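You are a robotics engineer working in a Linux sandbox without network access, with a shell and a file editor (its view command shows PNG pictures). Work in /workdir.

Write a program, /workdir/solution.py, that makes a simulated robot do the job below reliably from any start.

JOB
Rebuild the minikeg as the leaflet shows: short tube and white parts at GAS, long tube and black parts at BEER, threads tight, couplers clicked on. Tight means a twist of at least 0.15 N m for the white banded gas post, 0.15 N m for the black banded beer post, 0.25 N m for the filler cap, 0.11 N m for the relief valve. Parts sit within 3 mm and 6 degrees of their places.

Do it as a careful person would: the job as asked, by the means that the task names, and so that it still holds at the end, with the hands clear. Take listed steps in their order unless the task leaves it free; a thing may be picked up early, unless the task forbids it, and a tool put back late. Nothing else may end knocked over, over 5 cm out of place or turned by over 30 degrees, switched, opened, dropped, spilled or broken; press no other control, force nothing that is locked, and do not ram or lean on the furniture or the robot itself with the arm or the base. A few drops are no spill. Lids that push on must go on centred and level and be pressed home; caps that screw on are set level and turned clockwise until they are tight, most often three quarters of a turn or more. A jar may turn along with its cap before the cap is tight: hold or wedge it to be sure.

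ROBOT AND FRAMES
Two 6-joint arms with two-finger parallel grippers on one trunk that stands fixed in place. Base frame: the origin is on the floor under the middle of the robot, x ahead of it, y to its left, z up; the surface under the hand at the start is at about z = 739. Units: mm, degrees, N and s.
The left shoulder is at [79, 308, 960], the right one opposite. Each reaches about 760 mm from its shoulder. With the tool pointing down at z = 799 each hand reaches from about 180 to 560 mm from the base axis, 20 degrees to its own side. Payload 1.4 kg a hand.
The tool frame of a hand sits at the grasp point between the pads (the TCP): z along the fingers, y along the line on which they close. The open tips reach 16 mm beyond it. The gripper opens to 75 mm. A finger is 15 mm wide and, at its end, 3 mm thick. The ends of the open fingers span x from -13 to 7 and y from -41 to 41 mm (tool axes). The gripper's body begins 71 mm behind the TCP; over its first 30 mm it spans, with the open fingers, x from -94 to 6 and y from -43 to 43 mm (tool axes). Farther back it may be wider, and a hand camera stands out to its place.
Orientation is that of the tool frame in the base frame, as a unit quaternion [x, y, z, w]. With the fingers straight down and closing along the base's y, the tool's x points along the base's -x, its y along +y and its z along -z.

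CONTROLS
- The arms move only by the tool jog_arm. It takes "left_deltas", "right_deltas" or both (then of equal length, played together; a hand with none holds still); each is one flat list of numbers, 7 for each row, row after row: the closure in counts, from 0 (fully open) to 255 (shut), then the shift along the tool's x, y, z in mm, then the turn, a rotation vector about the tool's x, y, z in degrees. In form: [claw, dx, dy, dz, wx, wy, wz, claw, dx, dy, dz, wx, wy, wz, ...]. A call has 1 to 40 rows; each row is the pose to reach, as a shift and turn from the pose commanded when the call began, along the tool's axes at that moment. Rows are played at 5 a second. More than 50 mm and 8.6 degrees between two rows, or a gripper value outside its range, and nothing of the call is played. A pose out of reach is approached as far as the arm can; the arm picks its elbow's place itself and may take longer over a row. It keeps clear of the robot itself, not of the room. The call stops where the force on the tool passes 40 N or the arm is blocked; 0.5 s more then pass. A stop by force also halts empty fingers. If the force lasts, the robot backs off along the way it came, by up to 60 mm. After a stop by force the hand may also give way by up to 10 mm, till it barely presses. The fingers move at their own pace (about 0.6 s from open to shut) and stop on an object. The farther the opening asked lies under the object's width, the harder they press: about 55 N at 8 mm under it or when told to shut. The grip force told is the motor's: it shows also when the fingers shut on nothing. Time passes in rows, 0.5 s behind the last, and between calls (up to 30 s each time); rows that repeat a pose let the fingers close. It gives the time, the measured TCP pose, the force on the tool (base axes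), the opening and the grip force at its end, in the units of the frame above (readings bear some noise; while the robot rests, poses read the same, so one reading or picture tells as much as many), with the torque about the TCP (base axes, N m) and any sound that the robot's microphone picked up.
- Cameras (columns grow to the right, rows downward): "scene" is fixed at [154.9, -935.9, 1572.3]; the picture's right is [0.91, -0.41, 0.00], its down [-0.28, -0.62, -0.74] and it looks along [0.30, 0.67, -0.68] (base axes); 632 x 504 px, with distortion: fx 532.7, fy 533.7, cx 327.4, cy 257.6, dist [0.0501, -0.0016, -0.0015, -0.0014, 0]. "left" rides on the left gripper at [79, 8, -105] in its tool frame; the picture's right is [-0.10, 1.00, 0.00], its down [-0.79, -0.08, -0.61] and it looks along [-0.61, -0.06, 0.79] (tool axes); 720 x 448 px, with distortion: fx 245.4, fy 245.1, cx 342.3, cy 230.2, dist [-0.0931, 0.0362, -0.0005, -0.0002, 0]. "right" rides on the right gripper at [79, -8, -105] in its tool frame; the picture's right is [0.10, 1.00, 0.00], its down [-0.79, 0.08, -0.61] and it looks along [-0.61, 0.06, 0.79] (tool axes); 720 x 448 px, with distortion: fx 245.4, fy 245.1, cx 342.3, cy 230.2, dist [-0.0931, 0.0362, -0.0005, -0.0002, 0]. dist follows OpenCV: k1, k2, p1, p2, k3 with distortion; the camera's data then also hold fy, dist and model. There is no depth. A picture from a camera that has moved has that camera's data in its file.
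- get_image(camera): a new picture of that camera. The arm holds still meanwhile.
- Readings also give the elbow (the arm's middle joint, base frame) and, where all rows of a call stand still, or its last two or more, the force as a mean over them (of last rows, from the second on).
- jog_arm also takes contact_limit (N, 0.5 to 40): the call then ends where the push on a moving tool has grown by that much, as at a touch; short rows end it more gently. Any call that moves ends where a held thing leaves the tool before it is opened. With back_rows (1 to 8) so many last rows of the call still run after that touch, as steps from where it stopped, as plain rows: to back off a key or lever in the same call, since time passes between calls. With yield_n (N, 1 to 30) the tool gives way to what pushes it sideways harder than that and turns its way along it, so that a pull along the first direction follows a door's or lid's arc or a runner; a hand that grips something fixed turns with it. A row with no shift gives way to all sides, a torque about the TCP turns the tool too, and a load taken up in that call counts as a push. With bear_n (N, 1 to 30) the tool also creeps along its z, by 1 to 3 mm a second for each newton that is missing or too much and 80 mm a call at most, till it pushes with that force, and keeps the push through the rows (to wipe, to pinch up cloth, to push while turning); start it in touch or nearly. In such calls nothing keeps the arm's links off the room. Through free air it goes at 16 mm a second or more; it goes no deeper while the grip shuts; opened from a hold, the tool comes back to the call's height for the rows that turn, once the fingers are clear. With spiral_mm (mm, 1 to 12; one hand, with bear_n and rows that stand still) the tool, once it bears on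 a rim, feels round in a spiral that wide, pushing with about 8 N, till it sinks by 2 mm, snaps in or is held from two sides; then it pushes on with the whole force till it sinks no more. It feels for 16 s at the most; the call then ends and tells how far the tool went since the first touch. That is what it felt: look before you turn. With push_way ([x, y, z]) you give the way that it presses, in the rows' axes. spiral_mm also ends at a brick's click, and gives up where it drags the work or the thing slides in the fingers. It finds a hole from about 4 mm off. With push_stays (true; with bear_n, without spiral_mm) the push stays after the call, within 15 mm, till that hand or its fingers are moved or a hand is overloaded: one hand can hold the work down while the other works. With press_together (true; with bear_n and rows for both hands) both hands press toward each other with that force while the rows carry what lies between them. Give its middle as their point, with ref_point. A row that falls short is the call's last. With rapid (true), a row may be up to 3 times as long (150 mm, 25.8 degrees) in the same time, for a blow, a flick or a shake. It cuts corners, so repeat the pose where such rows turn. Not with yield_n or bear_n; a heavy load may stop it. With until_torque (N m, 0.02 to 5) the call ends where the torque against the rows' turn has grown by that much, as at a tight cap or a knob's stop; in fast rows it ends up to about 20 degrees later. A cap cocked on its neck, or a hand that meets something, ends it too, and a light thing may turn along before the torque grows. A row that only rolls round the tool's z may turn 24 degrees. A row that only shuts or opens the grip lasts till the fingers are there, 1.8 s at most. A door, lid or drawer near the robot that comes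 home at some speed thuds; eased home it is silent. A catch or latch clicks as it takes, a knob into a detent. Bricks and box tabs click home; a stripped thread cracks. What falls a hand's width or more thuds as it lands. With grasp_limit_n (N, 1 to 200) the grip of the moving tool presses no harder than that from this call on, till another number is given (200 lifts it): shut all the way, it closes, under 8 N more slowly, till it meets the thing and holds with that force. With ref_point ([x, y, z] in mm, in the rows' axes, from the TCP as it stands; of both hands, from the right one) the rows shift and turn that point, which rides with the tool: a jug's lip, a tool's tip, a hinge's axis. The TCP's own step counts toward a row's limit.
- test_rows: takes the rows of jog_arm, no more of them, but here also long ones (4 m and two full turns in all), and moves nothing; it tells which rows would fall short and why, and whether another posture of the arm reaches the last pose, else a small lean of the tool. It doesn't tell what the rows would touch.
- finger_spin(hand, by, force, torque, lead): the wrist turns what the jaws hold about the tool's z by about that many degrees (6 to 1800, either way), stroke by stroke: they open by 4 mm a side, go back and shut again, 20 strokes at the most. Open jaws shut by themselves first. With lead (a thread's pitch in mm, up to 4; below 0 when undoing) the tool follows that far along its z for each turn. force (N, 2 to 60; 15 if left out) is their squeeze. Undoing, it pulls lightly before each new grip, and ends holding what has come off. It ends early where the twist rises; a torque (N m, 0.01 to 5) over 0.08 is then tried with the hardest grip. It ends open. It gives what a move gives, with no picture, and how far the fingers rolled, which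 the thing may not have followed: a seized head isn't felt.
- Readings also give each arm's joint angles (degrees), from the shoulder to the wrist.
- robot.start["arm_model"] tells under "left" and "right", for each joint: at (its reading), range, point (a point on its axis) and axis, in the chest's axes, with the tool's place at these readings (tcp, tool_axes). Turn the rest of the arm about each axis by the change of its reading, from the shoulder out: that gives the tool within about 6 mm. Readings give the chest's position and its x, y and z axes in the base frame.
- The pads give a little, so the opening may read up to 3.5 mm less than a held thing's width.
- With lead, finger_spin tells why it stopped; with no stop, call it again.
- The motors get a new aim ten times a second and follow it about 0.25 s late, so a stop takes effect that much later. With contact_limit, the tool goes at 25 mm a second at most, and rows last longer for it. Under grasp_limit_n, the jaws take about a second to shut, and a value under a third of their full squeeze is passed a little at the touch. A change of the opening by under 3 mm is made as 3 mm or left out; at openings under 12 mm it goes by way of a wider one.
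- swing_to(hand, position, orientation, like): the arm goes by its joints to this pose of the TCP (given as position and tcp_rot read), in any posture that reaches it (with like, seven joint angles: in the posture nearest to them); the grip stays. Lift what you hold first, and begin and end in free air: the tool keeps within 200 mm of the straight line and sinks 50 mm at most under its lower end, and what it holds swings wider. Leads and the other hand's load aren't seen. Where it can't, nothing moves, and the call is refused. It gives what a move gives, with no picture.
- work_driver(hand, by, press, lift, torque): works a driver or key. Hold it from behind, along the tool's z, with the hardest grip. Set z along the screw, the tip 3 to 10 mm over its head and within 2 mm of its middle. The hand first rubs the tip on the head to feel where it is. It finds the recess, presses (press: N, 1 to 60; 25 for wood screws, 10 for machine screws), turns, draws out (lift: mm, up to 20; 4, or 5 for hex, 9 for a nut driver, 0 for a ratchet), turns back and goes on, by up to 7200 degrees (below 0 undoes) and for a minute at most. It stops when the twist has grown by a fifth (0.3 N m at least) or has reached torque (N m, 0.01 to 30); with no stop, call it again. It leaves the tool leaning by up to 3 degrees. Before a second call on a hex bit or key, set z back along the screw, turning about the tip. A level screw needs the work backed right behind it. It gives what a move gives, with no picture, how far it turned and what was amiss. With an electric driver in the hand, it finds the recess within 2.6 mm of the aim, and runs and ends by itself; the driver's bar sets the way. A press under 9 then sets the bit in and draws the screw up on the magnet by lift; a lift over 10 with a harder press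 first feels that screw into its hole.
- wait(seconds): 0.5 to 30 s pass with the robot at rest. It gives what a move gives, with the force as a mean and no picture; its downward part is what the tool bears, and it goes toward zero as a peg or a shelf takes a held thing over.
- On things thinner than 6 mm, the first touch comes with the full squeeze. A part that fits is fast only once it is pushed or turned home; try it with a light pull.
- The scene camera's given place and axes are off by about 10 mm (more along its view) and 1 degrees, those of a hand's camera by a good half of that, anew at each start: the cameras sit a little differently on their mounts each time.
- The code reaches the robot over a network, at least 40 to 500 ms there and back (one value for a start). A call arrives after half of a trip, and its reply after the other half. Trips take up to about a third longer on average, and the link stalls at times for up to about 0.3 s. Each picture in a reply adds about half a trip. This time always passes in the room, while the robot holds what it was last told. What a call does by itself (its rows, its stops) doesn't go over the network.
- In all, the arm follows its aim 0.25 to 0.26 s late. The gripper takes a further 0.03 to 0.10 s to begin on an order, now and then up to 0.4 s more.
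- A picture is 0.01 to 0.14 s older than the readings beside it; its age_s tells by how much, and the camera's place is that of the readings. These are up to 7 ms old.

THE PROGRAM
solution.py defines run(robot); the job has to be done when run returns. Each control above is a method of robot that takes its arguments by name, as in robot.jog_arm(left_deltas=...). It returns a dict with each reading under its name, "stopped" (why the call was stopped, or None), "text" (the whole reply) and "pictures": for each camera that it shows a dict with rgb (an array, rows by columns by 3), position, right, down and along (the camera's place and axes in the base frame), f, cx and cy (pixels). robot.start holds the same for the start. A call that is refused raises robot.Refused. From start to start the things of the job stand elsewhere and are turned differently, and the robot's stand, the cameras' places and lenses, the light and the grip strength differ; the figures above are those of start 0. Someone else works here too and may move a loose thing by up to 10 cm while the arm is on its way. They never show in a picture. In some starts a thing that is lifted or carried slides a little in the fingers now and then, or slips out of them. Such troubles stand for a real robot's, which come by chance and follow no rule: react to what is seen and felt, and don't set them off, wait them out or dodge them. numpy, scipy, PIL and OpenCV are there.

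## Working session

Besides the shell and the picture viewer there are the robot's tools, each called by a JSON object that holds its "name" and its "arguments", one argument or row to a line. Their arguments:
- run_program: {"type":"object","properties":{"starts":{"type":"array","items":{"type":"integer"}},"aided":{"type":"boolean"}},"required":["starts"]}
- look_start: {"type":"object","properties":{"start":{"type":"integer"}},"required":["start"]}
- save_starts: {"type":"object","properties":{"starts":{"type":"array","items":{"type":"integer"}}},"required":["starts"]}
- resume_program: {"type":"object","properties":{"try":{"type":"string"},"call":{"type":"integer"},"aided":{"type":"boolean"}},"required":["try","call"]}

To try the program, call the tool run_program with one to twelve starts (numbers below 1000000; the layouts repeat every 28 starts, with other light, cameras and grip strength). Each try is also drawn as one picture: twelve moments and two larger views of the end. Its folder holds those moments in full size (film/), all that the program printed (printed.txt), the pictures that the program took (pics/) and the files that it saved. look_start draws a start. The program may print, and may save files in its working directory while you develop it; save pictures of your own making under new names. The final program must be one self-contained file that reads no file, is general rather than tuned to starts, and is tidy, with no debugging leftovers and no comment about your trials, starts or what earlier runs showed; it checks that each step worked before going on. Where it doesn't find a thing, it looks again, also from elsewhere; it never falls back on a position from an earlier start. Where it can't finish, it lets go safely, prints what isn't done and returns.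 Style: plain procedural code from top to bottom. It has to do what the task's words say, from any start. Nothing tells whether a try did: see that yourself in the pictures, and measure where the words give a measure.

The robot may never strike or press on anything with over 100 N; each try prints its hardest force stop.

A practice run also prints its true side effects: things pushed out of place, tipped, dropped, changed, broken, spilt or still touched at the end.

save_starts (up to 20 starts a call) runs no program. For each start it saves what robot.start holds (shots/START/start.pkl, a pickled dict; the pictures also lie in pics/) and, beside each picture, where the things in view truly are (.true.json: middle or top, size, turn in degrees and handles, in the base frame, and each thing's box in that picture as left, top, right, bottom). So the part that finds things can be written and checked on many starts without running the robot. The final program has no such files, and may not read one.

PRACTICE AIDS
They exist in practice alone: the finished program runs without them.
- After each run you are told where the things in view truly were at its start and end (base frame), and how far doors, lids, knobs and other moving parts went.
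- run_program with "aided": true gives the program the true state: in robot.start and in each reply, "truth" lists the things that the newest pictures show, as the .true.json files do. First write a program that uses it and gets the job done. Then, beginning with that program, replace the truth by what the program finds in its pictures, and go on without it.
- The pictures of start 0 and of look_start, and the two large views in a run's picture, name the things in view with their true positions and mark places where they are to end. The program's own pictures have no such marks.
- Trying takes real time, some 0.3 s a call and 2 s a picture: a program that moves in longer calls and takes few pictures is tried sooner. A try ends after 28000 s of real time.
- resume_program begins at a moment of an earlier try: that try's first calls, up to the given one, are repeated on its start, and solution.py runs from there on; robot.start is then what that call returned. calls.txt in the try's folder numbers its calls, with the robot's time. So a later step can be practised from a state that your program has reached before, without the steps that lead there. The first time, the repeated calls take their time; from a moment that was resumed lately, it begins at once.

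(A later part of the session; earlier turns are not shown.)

```bash
cd /workdir && cat src/40_keg.py src/50_motion.py
```

```text
# ---------------------------------------------------------------- the keg, and calibration against it

# The keg's frame lies in the middle of its lid.
GAS, BEER, NECK = np.array([-48.0, -28, 0]), np.array([48.0, -28, 0]), np.array([0, 36.0, 0])
KEG_RADIUS, LID_HEIGHT, STUB_HEIGHT, NECK_HEIGHT = 85.0, 129.0, 15.0, 23.0
# Each fitted part is listed with its kind, its place and the height of its lower end.
keg = dict(pose=None, fitted=[], doubted=False)
sightings = []


def fitted_at(place):
    return [(kind, height) for kind, spot, height in keg["fitted"] if np.array_equal(spot, place)]


def keg_cylinders(T):
    """Upright cylinders that fill the keg and what is fitted to it: pose, radius, lower and upper end."""
    cylinders = []
    for place, radius, top in ((GAS, 8.6, STUB_HEIGHT), (BEER, 8.6, STUB_HEIGHT), (NECK, 22.0, NECK_HEIGHT)):
        steps = [(r, height + z) for kind, height in fitted_at(place) for z, r, _ in PROFILES[kind]]
        reached = 0
        for radius, top in sorted(steps + [(radius, top - 2.5)], reverse=True):
            if top > reached + 3:
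                cylinders.append((T @ shift(place), radius, 0, top))
                reached = top
    return cylinders + [(T, KEG_RADIUS, -LID_HEIGHT, -1)]


def keg_outline(eye):
    rows = [circle(KEG_RADIUS, Z * 1.6, 0, 4)]
    for port, contrast in ((GAS, -1), (BEER, 1)):
        rows += [circle(19, port, contrast), circle(13.5, port, -contrast)]
        if not fitted_at(port):
            rows.append(circle(4.1, port + Z * 12.8, 1))
    rows.append(circle(17.7, NECK + Z * 22, 1))
    for kind, place, height in keg["fitted"]:
        if kind == "cap" or "post" in kind:
            rows.append(moved_rows(shift(place + Z * height), part_outline(kind)(eye - place - Z * height)[::2]))
    rows = np.vstack(rows)
    for T, radius, low, high in keg_cylinders(np.eye(4)):
        rows = rows[~behind_cylinder(rows[:, :3] - T[:3, 3], eye - T[:3, 3], radius - 0.4, low, high - 0.2)]
    return rows


def fit_keg(view, T, spread, reaches, screens=()):
    """The keg's pose as this view alone shows it."""
    fit = fit_outline([dict(view, cylinders=screens)], keg_outline, T, np.diag(spread), reaches)
    fit["information"] = fit["information"] / np.outer(spread, spread)
    return fit


def top_view(view, image, xs, ys, z):
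    """The image laid onto a level plane, and where the view shows that plane."""
    grid = np.stack(np.broadcast_arrays(xs[:, None], ys[None], z), -1)
    uv = pixels(view, grid)
    return sample(image, uv), in_frame(view, uv)


def ring_mean(image, inner, outer):
    r = np.hypot(*np.mgrid[-int(outer):int(outer) + 1, -int(outer):int(outer) + 1])
    kernel = ((r >= inner) & (r <= outer)).astype(np.float32)
    return cv2.filter2D(image, -1, kernel / kernel.sum())


def search_keg(view, lid):
    """Looks for the lid's black ring, white ring and dark neck anywhere on the bench."""
    cell = 2.0
    xs, ys = np.arange(100, 720, cell), np.arange(-450, 400, cell)
    grey = np.log(view["rgb"].mean(2) + 15)
    flat, shown = top_view(view, grey, xs, ys, lid)
    high, _ = top_view(view, grey, xs, ys, lid + 22)
    ring, around = ring_mean(flat, 7, 9.2), ring_mean(flat, 10.5, 13)
    rough = np.sqrt(np.maximum(ring_mean(flat ** 2, 10.5, 13) - around ** 2 + ring_mean(flat ** 2, 7, 9.2) - ring ** 2, 0))
    contrast = (ring - around) / (rough + 0.05)
    hole = ring_mean(high, 11, 16) - ring_mean(high, 0, 7)
    maps = [cv2.dilate(np.clip(m, 0, 1.5) * shown, np.ones((7, 7))) for m in (contrast, -contrast, hole)]
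    guesses = []
    for yaw in range(0, 360, 6):
        total = sum(np.roll(m, -np.rint(rz(yaw) @ port / cell)[:2].astype(int), (0, 1)) for m, port in zip(maps, (GAS, BEER, NECK)))
        total = cv2.blur(total, (5, 5))
        i, j = np.unravel_index(total.argmax(), total.shape)
        guesses.append((total[i, j], yaw, xs[i], ys[j]))
    fits = [fit_keg(view, pose(rz(yaw), (x, y, lid)), [20, 20, 20, 5, 5, 5], (14, 7, 3)) for _, yaw, x, y in sorted(guesses)[-3:]]
    return max(fits, key=lambda fit: fit["match"] * min(fit["points"], 200))


def keg_seen(fit):
    return fit["match"] > 0.55 and fit["points"] > 110


def note_keg(view, fit):
    """Keeps the keg's pose in the camera as a measurement, loosened by the play in the joints."""
    spread = np.linalg.inv(fit["information"] + 1e-4 * np.eye(6)) + np.diag(np.array([0.5, 0.5, 0.5, 0.12, 0.12, 0.12]) ** 2)
    sightings.append(dict(hand=view["name"], q=view["q"][view["name"]], seen=inverse(view["camera"]) @ fit["pose"],
                          weight=np.linalg.cholesky(np.linalg.inv(spread)).T))


def note_fingers(view):
    """Measures the camera's place on its mount by the fingers' outline."""
    hand = view["name"]
    nominal, spread = CAMERA_MOUNT[hand], ERROR_SPREAD[3]
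    rows = finger_outline(hand, view["gap"][hand])
    rows = np.c_[apply(inverse(nominal), rows[:, :3]), rows[:, 3:6] @ nominal[:3, :3], rows[:, 6]]
    alone = dict(view, camera=np.eye(4), hulls=[], cylinders=[])
    fits = [fit_outline([alone], lambda eye: rows, np.eye(4), np.diag(spread), (30, 10, 4, 2)) for _ in range(3)]
    fit = max(fits, key=lambda fit: fit["match"])
    if fit["match"] > 0.5:
        information = fit["information"] / np.outer(spread, spread) / 4
        sightings.append(dict(hand=hand, q=None, seen=fit["pose"], weight=np.linalg.cholesky(information + 1e-6 * np.eye(6)).T))


def calibrate():
    """Finds both arms' errors and the keg's place from all sightings so far."""
    def miss(sighting, values):
        hand, error, place = sighting["hand"], values[:24].reshape(4, 6), values[24:]
        if sighting["q"] is None:
            expected = inverse(from_step(error[3]))
        else:
            expected = inverse(tool_at(hand, sighting["q"], error) @ mount(hand, error)) @ pose(rz(place[3]), place[:3])
        return sighting["weight"] @ to_step(inverse(sighting["seen"]) @ expected)

    x = np.r_[errors["left"].ravel(), errors["right"].ravel(), keg["pose"][:3, 3], heading(keg["pose"][:3, 0])]
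    prior = np.r_[np.tile(ERROR_SPREAD.ravel(), 2), np.full(4, 1e3)] ** -2.0
    for turn in range(5):
        H, slope = np.diag(prior), prior * (x - np.r_[np.tile(ERROR_MEAN.ravel(), 2), x[48:]])
        for sighting in sightings:
            used = np.r_[24 * HANDS.index(sighting["hand"]) + np.arange(24), 48:52]
            r = miss(sighting, x[used])
            if "J" not in sighting or norm(x[used] - sighting["at"]) > 3:
                sighting["at"] = x[used]
                sighting["J"] = np.array([miss(sighting, x[used] + d) - r for d in 1e-3 * np.eye(28)]).T * 1e3
            trust = 1 / (1 + r @ r / 20) if turn else 1.0
            H[np.ix_(used, used)] += trust * sighting["J"].T @ sighting["J"]
            slope[used] += trust * sighting["J"].T @ r
        x = x - np.linalg.solve(H, slope)
    errors["left"], errors["right"] = x[:48].reshape(2, 4, 6)
    keg["pose"] = pose(rz(x[51]), x[48:51])


# ---------------------------------------------------------------- keeping clear of things

class Trouble(Exception):
    """A step didn't go as planned."""


robot_link = dict(robot=None, readings=None)
arms = {hand: dict(q=None, play=np.zeros(6), aim=None, sure=True, claw=0, held=None, way=[]) for hand in HANDS}
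# Things to keep clear of, by name: a pose and half sizes, (radius, height) of a cylinder or (x, y, z) of a box.
PLATFORM, WALL = (shift((30, 0, 830)), (130, 480, 30)), (2000, 2000, 2000)
obstacles = {"platform": PLATFORM, "trunk": (shift((-60, 0, 1200)), (110, 400)),
             "bench": (shift((500, 0, 650)), (900, 1500, 100)), "unseen": (shift((500, 0, 790)), (900, 1500, 100)),
             "back wall": (shift(X * (600 + WALL[0])), WALL), "next bench": (shift(-Y * (760 + WALL[1])), WALL)}
# The room's frame lies at the bench's front left corner.
room = {}
NOMINAL_BENCH, BENCH_SIZE, ARM_MARGIN = 739.0, (750, 1290), 12.0
# The robot itself keeps its hands this far from the platform.
PLATFORM_GUARD = 9.0


def surface_points(piece, spacing):
    hull = ConvexHull(piece)
    weights = np.array([(a, b, 24 - a - b) for a in range(25) for b in range(25 - a)]) / 24
    points = np.vstack([piece[hull.vertices]] + [weights @ piece[face] for face in hull.simplices])
    first = np.unique(np.floor(points / spacing), axis=0, return_index=True)[1]
    return np.vstack([piece[hull.vertices], points[first]])


HAND_POINTS = np.vstack([np.c_[points, np.full(len(points), side)] for side, piece in HAND_PIECES
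                         for points in [surface_points(piece, 6 if piece[:, 2].max() > 0 else 16)]])


def tool(hand):
    return tool_at(hand, arms[hand]["q"] + arms[hand]["play"])


def gap(hand):
    return robot_link["readings"][hand + "_gripper_width"]


def bench_z():
    return NOMINAL_BENCH if keg["pose"] is None else keg["pose"][2, 3] - LID_HEIGHT


def from_edge(points):
    """How far these points lie inside the bench's edges."""
    local = apply(inverse(room["corner"]), points)[..., :2] * [1, -1]
    return np.minimum(local, BENCH_SIZE - local).min(-1)


def arm_balls(hand, q):
    """Rows of middle and radius that cover an arm as far as its wrist."""
    _, points, axes = chain(hand, q)
    middles = np.vstack([np.linspace(points[1], points[2], 7)[1:], np.linspace(points[2], points[3], 7), points[4], points[4] - 55 * axes[4]])
    return np.c_[middles, np.r_[np.full(6, 45), np.full(7, 58), 42, 42]]


def hand_points(T, opening):
    return apply(T, HAND_POINTS[:, :3] + np.outer(HAND_POINTS[:, 3], Y * opening / 2))


def distance_to(obstacle, points):
    T, half = obstacle
    local = np.abs((points - T[:3, 3]) @ T[:3, :3])
    excess = (local if len(half) == 3 else np.c_[np.hypot(local[:, 0], local[:, 1]), local[:, 2]]) - half
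    return norm(np.maximum(excess, 0)) + np.minimum(excess.max(1), 0)


def surroundings(hand, ignore=(), other_arm=True):
    """All that the hand has to keep clear of."""
    things = [obstacle for name, obstacle in obstacles.items() if name not in ignore]
    things += [(shift(ARM_BASE[side] - 20 * Z), (55, 55)) for side in HANDS if side != hand]
    if keg["pose"] is not None:
        things += [(T @ shift(Z * ((low + high) / 2 + 3 * (high > 0))), (radius, (high - low) / 2)) for T, radius, low, high in keg_cylinders(keg["pose"])]
    return things + arm_shapes(OTHER[hand], arms[OTHER[hand]]["q"]) if other_arm else things


def arm_shapes(hand, q):
    T, held = tool_at(hand, q), arms[hand]["held"]
    shapes = [(shift(ball[:3]), (ball[3] + ARM_MARGIN, ball[3] + ARM_MARGIN)) for ball in arm_balls(hand, q)]
    for side, piece in HAND_PIECES:
        shapes.append((T @ shift((piece.max(0) + piece.min(0) + Y * side * gap(hand)) / 2), np.ptp(piece, axis=0) / 2 + ARM_MARGIN))
    return shapes + ([bounds(held["kind"], T @ held["grip"])] if held else [])


def clearance(hand, q, things, opening, load=None):
    """The least distance of the arm, the hand and a load's balls from the things."""
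    T, arm = tool_at(hand, q), arm_balls(hand, q)
    groups = [np.c_[hand_points(T, opening), np.zeros(len(HAND_POINTS))], arm[3:]]
    if load is not None:
        groups.append(np.c_[apply(T, load[:, :3]), load[:, 3]])
    own = np.vstack([arm[:5], np.r_[ARM_BASE[hand] - 20 * Z, 65]])
    least = min(60.0, (norm(groups[0][::4, None, :3] - own[:, :3]) - own[:, 3]).min())
    if groups[0][:, 0].min() < 240:
        allowed = distance_to(PLATFORM, hand_points(forward(hand, q), opening)).min() - PLATFORM_GUARD
        least = min(least, allowed, 4 * allowed)
    middles, sizes = np.array([T[:3, 3] for T, _ in things]), np.array([sum(h * h for h in half) ** 0.5 for _, half in things])
    for balls in groups:
        middle = balls[:, :3].mean(0)
        far = norm(middles - middle) - sizes - (norm(balls[:, :3] - middle) + balls[:, 3]).max()
        for k in np.argsort(far):
            if far[k] < least:
                least = min(least, (distance_to(things[k], balls[:, :3]) - balls[:, 3]).min())
    return least


def plan_way(hand, goal):
    """Corner points in joint space of a free way to the goal."""
    start, held = arms[hand]["q"], arms[hand]["held"]
    things, load = surroundings(hand), balls_of(held["kind"], held["grip"]) if held else None
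    ends = [(forward(hand, q)[:3, 3], clearance(hand, q, things, gap(hand), load) - 2) for q in (start, goal)]

    def space(q):
        place, least = forward(hand, q)[:3, 3], clearance(hand, q, things, gap(hand), load)
        return max(least, 4) if least > min([25.0] + [first + 0.15 * max(norm(place - end) - 15, 0) for end, first in ends]) else 0

    def free(a, b):
        length, share = np.abs(b - a) @ [9, 9, 7, 4, 3, 2] + 1, 0.0
        while share < 1:
            step = space(a + share * (b - a))
            if not step:
                return False
            share += step / length
        return True

    def lifted(q):
        T = shift(Z * RANDOM.uniform(0, 90)) @ tool_at(hand, q) @ shift(-Z * max(0, RANDOM.uniform(-60, 60)))
        return [via for via in [joints_for(hand, T, 3)] if via is not None and RANDOM.random() < 0.7]

    for boldness in np.r_[0, np.linspace(0.01, 1.5, 500)]:
        way = [start, goal]
        if boldness:
            way_back = arms[hand]["way"][-2::-1][:RANDOM.integers(1, 6)] if RANDOM.random() < 0.3 * boldness else []
            first, last = [start] + (way_back or lifted(start)), lifted(goal) + [goal]
            shares = np.sort(RANDOM.beta(0.7, 0.7, RANDOM.integers(3)))[:, None]
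            lifts = RANDOM.uniform(0, 30, (len(shares), 2)) @ [[0, -1, 0, 0.7, 0, 0], [0, 0, -1, 0.7, 0, 0]]
            vias = first[-1] + shares * (last[0] - first[-1]) + boldness ** 0.5 * lifts + boldness ** 2 * RANDOM.normal(0, [8, 6, 12, 15, 15, 15], lifts.shape)
            way = first + list(np.clip(vias, JOINT_MIN + 5, JOINT_MAX - 5)) + last
        legs = list(zip(way, way[1:]))
        if all(space(a + share * (b - a)) for share in (0.5, 1, 0.2, 0.8) for a, b in legs) and all(free(a, b) for a, b in legs):
            return way
    raise Trouble("no free way for the %s arm" % hand)


# ---------------------------------------------------------------- moving

# How far each joint trails its aim through friction, and how far the link trails the motor, in degrees.
FRICTION = np.array([0.22, 0.65, 0.6, 0.48, 0.42, 0.35])
PLAY = np.array([0.14, 0.06, 0.0, 0.0, 0.06, 0.04])
PARKED = {"left": np.array([20, -20, 95, 76, 0, 0.0]), "right": np.array([-45, -20, 95, 76, 0, 0.0])}


def take_readings(readings):
    robot_link["readings"] = readings
    for hand, arm in arms.items():
        q = read_joints(hand, readings)
        if arm["q"] is None:
            arm["aim"] = q
        else:
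            arm["play"] = np.clip(arm["play"] - 0.5 * (q - arm["q"]), -PLAY, PLAY)
        arm["q"] = q
    return readings


def call(control, **arguments):
    robot = robot_link["robot"]
    try:
        return take_readings(getattr(robot, control)(**arguments))
    except robot.Refused as refusal:
        raise Trouble("refused: %s" % refusal)


def look(name):
    picture = robot_link["robot"].get_image(camera=name)["pictures"][name]
    view = make_view(name, picture, {hand: arms[hand]["q"] + arms[hand]["play"] for hand in HANDS}, {hand: gap(hand) for hand in HANDS})
    view["cylinders"] = [] if keg["pose"] is None else keg_cylinders(keg["pose"])
    return view


def lose_aim(hand):
    """The robot has changed the arm's aim by itself; it lies near where the arm is."""
    arms[hand].update(aim=arms[hand]["q"], sure=False)


def send(hand, aims, **options):
    """Plays joint aims as rows, with more rows put between those that lie too far apart."""
    arm = arms[hand]
    rows, last = [], arm["aim"]
    limits = np.array([48, 8.3]) * (3 if options.get("rapid") else 1)
    for aim in aims:
        step = to_step(inverse(forward(hand, last)) @ forward(hand, aim))
        rows += list(np.linspace(last, aim, int(max(norm(step.reshape(2, 3)) / limits)) + 2)[1:])
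        last = aim
    for first in range(0, len(rows), 40):
        back = inverse(forward(hand, arm["aim"]))
        deltas = np.ravel([np.r_[arm["claw"], to_step(back @ forward(hand, q))] for q in rows[first:first + 40]])
        reply = call("jog_arm", **{hand + "_deltas": deltas.tolist()}, **options)
        arm["aim"] = rows[first:first + 40][-1]
        if "out of reach" in reply["text"]:
            reply["stopped"] = "out of reach"
        if reply["stopped"]:
            lose_aim(hand)
            break
    return reply


def follow(hand, path, free=True, **options):
    """Leads the joints along a path, aiming ahead of each by its friction."""
    arm = arms[hand]
    lead, aims = arm["aim"] - arm["q"], []
    for before, q in zip([arm["q"]] + list(path), path):
        pace = np.tanh(np.abs(q - before) / 0.12)
        lead = (1 - pace) * 0.7 * lead + pace * np.sign(q - before) * FRICTION
        aims.append(q + lead)
    reply = send(hand, aims + aims[-1:], **options)
    if free and not reply["stopped"]:
        surprise = arm["q"] + lead - arm["aim"]
        arm["aim"] = arm["aim"] + surprise - np.clip((0.8 if arm["sure"] else 0.3) * surprise, -1.5 * FRICTION, 1.5 * FRICTION)
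        arm["sure"] = True
    return reply


def eased(count):
    """Shares of a way, in steps of at most 1 / count, that begin and end slowly."""
    n = int(np.ceil(count + 1.5))
    steps = np.minimum(1, np.minimum(np.arange(1, n + 1) / 2, np.arange(n, 0, -1) / 3))
    return np.cumsum(steps) / steps.sum()


def travel(hand, goal):
    """Takes the arm through free air to these joint angles."""
    for _ in range(3):
        way = arms[hand]["way"] = plan_way(hand, goal)
        fine = np.vstack([np.linspace(a, b, 12) for a, b in zip(way, way[1:])])
        poses = [forward(hand, q) for q in fine]
        steps = np.array([norm(to_step(inverse(a) @ b).reshape(2, 3)) for a, b in zip(poses, poses[1:])])
        rows = np.r_[0, np.cumsum((steps / ([40, 12] if arms[hand]["held"] else [55, 18])).max(1))]
        path = np.array([np.interp(eased(rows[-1]) * rows[-1], rows, joint) for joint in fine.T]).T
        reply = follow(hand, path, rapid=True)
        if reply["stopped"]:
            raise Trouble("stopped on the way: %s" % reply["stopped"])
        if np.abs(arms[hand]["q"] - goal).max() < 4:
            return
    raise Trouble("the %s arm doesn't get there" % hand)


def travel_to_any(hand, goals):
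    """Takes the arm to one of the first of these postures that it can get to."""
    for index in (0, 1, 2, 4, 7, 11, 17, 25, 40):
        try:
            if index < len(goals):
                return travel(hand, goals[index])
        except Trouble:
            note("  no way to", index)
            continue
    raise Trouble("the %s arm finds no place to look from" % hand)


def straight(hand, A, B, speed=60.0, margin=2.0):
    """Joint angles row by row along the straight way between two tool poses, or None."""
    step = to_step(inverse(A) @ B)
    path = [joints_for(hand, A @ from_step(step * share), margin) for share in eased(max(norm(step[:3]) * 5 / speed, norm(step[3:]) / 7))]
    return None if any(q is None for q in path) else path


def glide(hand, T, speed=60.0, **options):
    """Moves the tool straight to T."""
    path = straight(hand, tool(hand), T, speed)
    if path is None:
        raise Trouble("out of reach for the %s arm" % hand)
    play = np.clip(arms[hand]["play"] - 0.5 * (path[-1] - arms[hand]["q"]), -PLAY, PLAY)
    return follow(hand, [q - play for q in path], **options)


def settle(hand, point, target, tolerance=0.5, tries=8, vertical=0.3):
    """Nudges shoulder and wrist till a point that rides with the tool is at the target; gives the miss, in which height counts less."""
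    arm, used, weights = arms[hand], [1, 3, 4], np.array([1, 1, vertical])
    for attempt in range(tries + 1):
        here = apply(tool(hand), point)
        miss = (target - here) * weights
        if attempt == tries or norm(miss) < tolerance * (1 + 0.1 * attempt):
            return norm(miss)
        _, points, axes = chain(hand, arm["q"])
        J = (np.radians(np.cross(axes, here - points)) * weights).T[:, used]
        change = np.zeros(6)
        change[used] = np.linalg.solve(J.T @ J + np.diag([1.5, 0.2, 0.2]), J.T @ miss)
        lead = arm["aim"] - arm["q"]
        ahead = np.sign(change) * np.maximum(np.sign(change) * lead, 0.55 * FRICTION)
        aim = arm["q"] + np.where(np.abs(change) > 0.06, ahead + 0.8 * change, 0.7 * lead)
        send(hand, [aim, aim])


def set_jaws(hand, opening, **options):
    arms[hand]["claw"] = float(np.clip(255 * (1 - opening / 75), 0, 255))
    return send(hand, [arms[hand]["aim"]], **options)


def aimed(yaw, tilt=0.0, lean=0.0):
    """A tool attitude: straight down with the camera looking toward yaw, then fingers swung that way by tilt and aside by lean."""
    return rz(yaw) @ ry(180 - tilt) @ rx(lean)


def unfold(hand):
    """Draws the hand's camera out from under the shoulder of an arm that is folded up."""
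    q = arms[hand]["q"]
    if q[1] < JOINT_MIN[1] + 5:
        follow(hand, np.linspace(q, q + [0, 25, -8, -28, 0, 0], 8)[1:])
        park(hand)


def park(hand):
    """Takes the arm to its own side; the other arm goes first if it is in the way."""
    if np.abs(arms[hand]["q"] - PARKED[hand]).max() > 4:
        try:
            travel(hand, PARKED[hand])
        except Trouble:
            note("  park both")
            for side in (OTHER[hand], hand):
                travel(side, PARKED[side])
```

```bash
cd /workdir && cat src/60_survey.py src/68_close.py src/90_job.py
```

```text
# ---------------------------------------------------------------- looking round

first_views = {}


def viewpoints(hand, target, distances, count, tilts=(-25, 45), space=30, aside=25, more_things=()):
    """Free postures from which the hand's camera shows the target clear of its own fingers."""
    things, found = surroundings(hand) + list(more_things), []
    for _ in range(100 * count):
        R = aimed(heading(target - ARM_BASE[hand]) + RANDOM.uniform(-110, 110), RANDOM.uniform(*tilts), RANDOM.uniform(-25, 25))
        sight = R @ ry(-RANDOM.uniform(10, 22)) @ rx(RANDOM.uniform(-aside, aside))[:, 2]
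        q = joints_for(hand, pose(R, target - RANDOM.uniform(*distances) * sight - R @ mount(hand)[:3, 3]), 10)
        if q is not None and clearance(hand, q, things, 75) > space:
            found.append(q)
            if len(found) == count:
                break
    return found


def imagined(hand, q):
    """The view that the hand would have in that posture."""
    view = dict(first_views[hand], q={hand: q, OTHER[hand]: arms[OTHER[hand]]["q"]}, gap={side: gap(side) for side in HANDS})
    return dict(place_view(view, 3.0), cylinders=keg_cylinders(keg["pose"]))


def views_from(hand, postures):
    """Views from those of the postures that the arm gets to, the nearest first."""
    views, postures = [], list(postures)
    while postures:
        try:
            travel(hand, postures.pop(np.abs(np.array(postures) - arms[hand]["q"]).max(1).argmin()))
            views.append(look(hand))
        except Trouble as trouble:
            note("  no view", trouble)
            continue
    return views


def find_keg(views):
    """Finds the keg in these views, or else by looking from other places."""
    lid = bench_z() + LID_HEIGHT
    for attempt in range(12):
        for view in views:
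            fit = search_keg(view, lid)
            if keg_seen(fit):
                return pose(rz(heading(fit["pose"][:3, 0])), np.r_[fit["pose"][:2, 3], lid])
        hand = HANDS[attempt % 2]
        park(OTHER[hand])
        target = np.array([RANDOM.uniform(250, 500), RANDOM.uniform(-200, 100), lid])
        views = views_from(hand, viewpoints(hand, target, (280, 380), 1)) + [look("scene")]
    raise Trouble("the keg isn't to be seen")


def sight_keg(view):
    """Adds what a view shows of the keg to the calibration, though the camera may look many degrees aside; tells whether it could."""
    swings = sorted(corners(range(-12, 13, 4), range(-12, 13, 4), [0]), key=norm)
    guesses = [view["camera"] @ from_step(np.r_[0, 0, 0, swing]) @ inverse(view["camera"]) @ keg["pose"] for swing in swings]
    for guess in guesses[:1] + [search_keg(view, keg["pose"][2, 3])["pose"]] + guesses[1:]:
        fit = fit_keg(view, guess, [15, 15, 15, 4, 4, 4], (20, 8, 3, 2))
        if keg_seen(fit):
            note_keg(view, fit_keg(view, fit["pose"], [15, 15, 15, 4, 4, 4], (8, 3, 2)))
            calibrate()
            return True
    return False


def calibrate_hand(hand):
    """Looks at the keg in postures that differ as much as they can."""
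    park(OTHER[hand])
    views, visited, good = [], [arms[hand]["q"]], 0
    for _ in range(14):
        obstacles["leeway"] = (keg["pose"], np.array([KEG_RADIUS, NECK_HEIGHT]) + 25 / (1 + good) ** 2)
        choices = viewpoints(hand, keg["pose"][:3, 3], (190, 300), 40)
        visited.append(max(choices, key=lambda q: norm((q - visited) * [2, 1, 1, 1, 1.5, 0.5]).min() - 0.1 * np.abs(q - visited[-1]).max()))
        for view in views_from(hand, visited[-1:]):
            views.append(view)
            if len(views) < 5:
                note_fingers(view)
            good += sight_keg(view)
        if good == 7:
            return views
    raise Trouble("the %s camera doesn't make out the keg" % hand)


def relocate_keg():
    """Finds the keg anew if there are signs that it has moved."""
    if not keg["doubted"]:
        return
    obstacles["unseen"] = (shift((500, 0, bench_z() + 45)), (900, 1500, 100))
    guess, steps = keg["pose"], []
    for hand in HANDS * 4:
        park(OTHER[hand])
        set_jaws(hand, 75)
        for view in views_from(hand, viewpoints(hand, guess[:3, 3], (250, 330), 2, (-25, 20))):
            fit = max(fit_keg(view, guess, [15, 15, 4, 1, 1, 8], (20, 8, 3, 2)), search_keg(view, guess[2, 3]), key=lambda fit: fit["match"])
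            if keg_seen(fit):
                guess = fit["pose"]
                steps.append(to_step(inverse(keg["pose"]) @ guess))
        if len(steps) >= 4:
            note("RELOCATE", np.median(steps, axis=0))
            keg.update(pose=keg["pose"] @ from_step(np.median(steps, axis=0) * [1, 1, 0, 0, 0, 1]), doubted=False)
            break
    del obstacles["unseen"]


def sight_worth(view, points, uv):
    """How near, from how high up and how far inside its frame the view has each point, from 0 to 1."""
    way = view["camera"][:3, 3] - points
    distance, inside = norm(way), np.minimum(uv, view["rgb"].shape[1::-1] - uv).min(-1)
    return np.clip((520 - distance) / 200, 0, 1) * np.clip(way[..., 2] / distance * 4 - 1.6, 0, 1) * np.clip(inside / 40, 0, 1)


def coverage(view, points):
    return sight_worth(view, points, pixels(view, points)) * visible(view, points)


def sweep(hand, views):
    """Takes as many more views as are needed to see this hand's half of the bench well."""
    points = corners(np.arange(160, 760, 40), -MIRROR[hand] * np.arange(-40, 560, 40) - 60, [bench_z() + 10])
    points = points[norm(points[:, :2] - keg["pose"][:2, 3]) > KEG_RADIUS + 15]
    lacking = 2.0 - sum(coverage(place_view(view), points) for view in views)
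    choices = [q for point in points[RANDOM.permutation(len(points))[:120]] for q in viewpoints(hand, point, (280, 420), 1)]
    shown = np.array([coverage(imagined(hand, q), points) for q in choices])
    eyes = np.array([(tool_at(hand, q) @ mount(hand))[:3, 3] for q in choices])
    chosen = []
    while len(chosen) < 8:
        gain = (np.maximum(lacking, 0) ** 2 - np.maximum(lacking - shown, 0) ** 2).sum(1)
        if gain.max() < 6:
            break
        chosen.append(choices[gain.argmax()])
        lacking = lacking - shown[gain.argmax()]
        shown *= np.minimum(norm(eyes - eyes[gain.argmax()]) / 100, 1)[:, None]
    return views_from(hand, chosen)


def fit_platform(views):
    """Finds the front edges of the slab that the arms stand on."""
    T, half = PLATFORM
    rows = np.vstack([line((half[0], -420, z), (half[0], 420, z), 0, 12) for z in (-half[2], half[2])])
    fit = fit_outline(views, lambda eye: rows, T, np.diag([7, 0, 2, 0, 0, 0.9]), (16, 6, 3))
    note("platform", fit["match"], fit["points"], to_step(inverse(T) @ fit["pose"]))
    obstacles["platform"] = (fit["pose"], half)


def look_round(robot):
    """Calibrates both arms against the keg and gives the views taken on the way."""
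    robot_link["robot"] = robot
    take_readings(robot.start)
    obstacles["left wall"] = (shift(Y * (max(500, hand_points(tool("left"), 75)[:, 1].max()) + WALL[1])), WALL)
    for hand in HANDS:
        unfold(hand)
    for name in HANDS + ("scene",):
        first_views[name] = look(name)
    for hand in HANDS:
        note_fingers(first_views[hand])
    keg["pose"] = find_keg([first_views[name] for name in ("scene",) + HANDS])
    views = calibrate_hand("right") + calibrate_hand("left")
    del obstacles["leeway"]
    views = [dict(place_view(view), cylinders=keg_cylinders(keg["pose"])) for view in views]
    obstacles["bench"] = (shift((500, 0, bench_z() - 100)), (900, 1500, 100))
    for hand in HANDS:
        learn_tints(hand, views)
    return views


# ---------------------------------------------------------------- measuring a part from close by

# Weights of lightness, redness and blueness that single out each strongly coloured material.
HUES = {RED: (0, 1, 0.6), BLUE: (0, -0.3, 1), BRASS: (0, -0.8, -0.8)}
# The least score at which a part counts as seen.
SEEN = 5.0
FINE_SKINS = {kind: skin(kind, 0.8 + radius_of(kind) / 8) for kind in PROFILES}


def edge_odds(view, centre, reach):
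    """The view with the log odds that an outline runs through each pixel about the centre, stacked for eight directions."""
    half = int(min(reach * view["lens"]["f"] / apply(inverse(view["camera"]), centre)[2].clip(1), 160))
    first, grid = np.rint(pixels(view, centre)) - half, np.mgrid[:2 * half, :2 * half].T
    image = cv2.GaussianBlur(sample(view["rgb"], first + grid), (0, 0), 0.55)
    grey = image.mean(2, keepdims=True)
    gy, gx = np.gradient(np.dstack([grey, 1.3 * (image - grey)]), axis=(0, 1))
    a, b = (gx * gx - gy * gy).sum(2), 2 * (gx * gy).sum(2)
    power, way = np.hypot(a, b), np.arctan2(b, a) / 2
    across = np.dstack([np.cos(way), np.sin(way)])
    crest = (power > sample(power, grid + across)) & (power >= sample(power, grid - across))
    edges = crest * power / (power + (1.5 + 0.025 * grey[..., 0]) ** 2 + 0.5 * cv2.GaussianBlur(power, (0, 0), 3))
    layers = [np.float32(2.5 * edges * np.cos(way - k * np.pi / 8) ** 16) for k in range(8)]
    layers = [np.log((cv2.GaussianBlur(each, (0, 0), 1) + 0.15) / (cv2.GaussianBlur(each, (0, 0), 5) + 0.19)) for each in layers]
    return dict(view, edges=np.vstack([np.pad(each[1:-1, 1:-1], 1) for each in layers]), first=first)


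def pose_scores(view, kind, T, poses):
    """How well the view's edges and hues suit the part at each of these poses near T."""
    eye, size = apply(inverse(T), view["camera"][:3, 3]), view["edges"].shape[1]

    def placed(points):
        return pixels(view, points @ poses[:, :3, :3].transpose(0, 2, 1) + poses[:, None, :3, 3])
    scores, rows = np.zeros(len(poses)), part_outline(kind)(eye)
    rows = rows[visible(view, apply(T, rows[:, :3]))]
    if len(rows):
        along = pixels(view, apply(T, rows[:, :3] + rows[:, 3:6])) - pixels(view, apply(T, rows[:, :3]))
        way = np.rint(np.arctan2(along[:, 0], -along[:, 1]) * 8 / np.pi) % 8
        odds = sample(view["edges"], np.clip(placed(rows[:, :3]) - view["first"], 0, size - 1) + np.outer(way, [0, size]))
        scores += odds @ np.minimum(norm(along) * (0.4 + radius_of(kind) / 50), 1)
    rows = FINE_SKINS[kind]
    rows = rows[np.isin(rows[:, 7], list(HUES)) & (rows[:, 3:6] @ eye > 0)]
    rows = rows[visible(view, apply(T, rows[:, :3])) & ~self_hidden(kind, rows[:, :3], eye)]
    if len(rows):
        hues = ((shades(sample(view["rgb"], placed(rows[:, :3]))) - tints[view["name"]][0]) * [HUES[each] for each in rows[:, 7]]).sum(2)
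        scores += np.tanh(np.maximum(hues - 0.08, 0) / 0.3) @ (rows[:, 3:6] @ unit(eye) * rows[:, 6]) * 4 / radius_of(kind)
    return scores


def search_part(views, kind, T, spread, pivot=None):
    """The part's likeliest pose about T and its score; spread is the usual miss along the pivot's axes in mm and round them in degrees."""
    pivot = shift(middle_of(kind, T)) if pivot is None else pivot
    views = [edge_odds(view, middle_of(kind, T), length_of(kind) / 2 + radius_of(kind) + 25) for view in views]
    spread = np.asarray(spread, float)
    fine = np.minimum(np.repeat([1, 100 / (length_of(kind) + radius_of(kind))], 3), spread)
    steps, best = np.zeros((1, 6)), T
    for count, width in ((5000, None), (1500, 1.0), (500, 0.7), (400, 0.45), (300, 0.3), (300, 0.2), (200, 0.1)):
        noise = RANDOM.normal(size=(count, 6)) * (fine * width if width else spread * RANDOM.uniform(0.5, 2.5, (count, 1)))
        steps = np.vstack([steps, steps[RANDOM.integers(len(steps), size=count)] + noise])
        moves = np.tile(np.eye(4), (len(steps), 1, 1))
        moves[:, :3, :3], moves[:, :3, 3] = Rotation.from_rotvec(steps[:, 3:], degrees=True).as_matrix(), steps[:, :3]
        poses = pivot @ moves @ inverse(pivot) @ T
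        scores = sum(pose_scores(view, kind, best, poses) for view in views)
        order = np.argsort(2.5 * np.log1p((steps / (spread + 1e-6)) ** 2).sum(1) - scores)
        steps, best = steps[order[:count // 100]], poses[order[0]]
    return best, sum(pose_scores(view, kind, best, best[None]) for view in views).item()


def likeliest(fits):
    return max(fits, key=lambda entry: entry[1], default=(None, 0))



# ---------------------------------------------------------------- the job

# The parts in the leaflet's order, each with its place on the lid.
PLACES = {"short tube": GAS, "long tube": BEER, "gas poppet": GAS, "beer poppet": BEER, "gas post": GAS, "beer post": BEER,
          "ring": NECK, "cap": NECK, "valve": NECK, "gas coupler": GAS, "beer coupler": BEER}
# The twist in N m at which each thread is tight.
TWISTS = {"gas post": 0.15, "beer post": 0.15, "cap": 0.25, "valve": 0.11}


def clear_hands():
    """Gets both hands empty and out of the way."""
    for hand in HANDS:
        if arms[hand]["held"] and gap(hand) < 2.5:
            arms[hand]["held"] = None
    for hand in sorted(HANDS, key=lambda hand: arms[hand]["held"] is not None):
        if not arms[hand]["held"]:
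            send(hand, [arms[hand]["q"]])
            set_jaws(hand, gap(hand) + SLACK)
        if clearance(hand, arms[hand]["q"], surroundings(hand), gap(hand)) < 20 and straight(hand, tool(hand), backed(tool(hand))):
            glide(hand, backed(tool(hand)))
        if arms[hand]["held"]:
            put_away(hand)
        park(hand)


def locate(name, remaining):
    """Sees to it that the part is on the map, and lays the ring elsewhere if the part may lie inside it."""
    relocate_keg()
    if name not in parts:
        find_on_lid(name)
    if name not in parts:
        survey(remaining, [])
    if "poppet" in name and "ring" in (neighbours(name, 8) if name in parts else parts):
        move_aside("ring")
        survey(remaining, [])
    if name not in parts:
        raise Trouble("the %s isn't to be seen" % name)


def set_in_place(name, remaining):
    """Brings a loose part from wherever it is to its place on the keg."""
    kind, place = kind_of(name), PLACES[name]
    heights, sunk = HEIGHTS[kind], "tube" in kind
    locate(name, remaining)
    hand = fetch(name, on_keg(place, heights["mouth"]))
    insert(hand, place)
    T = inspect(kind, place, [heights["rest"], heights["mouth"]], 1 if sunk else 4)
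    if T is None and not sunk:
        raise Trouble("the %s hasn't stayed in its place" % name)
    if T is not None and T[2, 3] > on_keg(place, heights["mouth"] - 2.5)[2, 3]:
        put_down_on_map(name, kind, T)
        raise Trouble("the %s sits too high" % name)


def make_fast(name, attempt):
    """Screws or clicks on a part that rests in its place."""
    kind, place = kind_of(name), PLACES[name]
    rest, seat = HEIGHTS[kind]["rest"], HEIGHTS[kind]["seat"]
    relocate_keg()
    if kind in TWISTS and not screw_down(kind, on_keg(place, rest), TWISTS[kind]):
        raise Trouble("the %s doesn't get tight" % name)
    if "coupler" in kind and not press_home(kind, on_keg(place, rest), attempt % 2):
        raise Trouble("the %s doesn't click" % name)
    T = inspect(kind, place, [seat, rest]) if rest > seat else None
    if T is not None and T[2, 3] > on_keg(place, seat + 3)[2, 3]:
        raise Trouble("the %s isn't all the way down" % name)


def with_retries(count, action):
    for attempt in range(count):
        try:
            if attempt:
                clear_hands()
            return action(attempt)
        except Exception as trouble:
            note("TROUBLE", trouble, *[] if isinstance(trouble, Trouble) else [traceback.format_exc()])
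            print("Setback:", trouble)
            if attempt == count - 1:
                raise


def rebuild(remaining):
    while remaining:
        name = remaining[0]
        with_retries(6, lambda attempt: set_in_place(name, remaining))
        checkpoint("in " + name)
        with_retries(3, lambda attempt: make_fast(name, attempt))
        keg["fitted"].append((kind_of(name), PLACES[name], HEIGHTS[kind_of(name)]["seat"]))
        remaining.pop(0)
        checkpoint(name)


def run(robot):
    remaining = list(PLACES)
    try:
        survey(remaining, look_round(robot))
        checkpoint("survey")
        check_map()
        rebuild(remaining)
    except Exception as trouble:
        note("GIVE UP", traceback.format_exc())
        print("Giving up:", trouble)
    try:
        clear_hands()
    except Trouble as trouble:
        print("The hands aren't parked:", trouble)
    print("Not done: " + ", ".join(remaining) if remaining else "The keg is rebuilt.")
```

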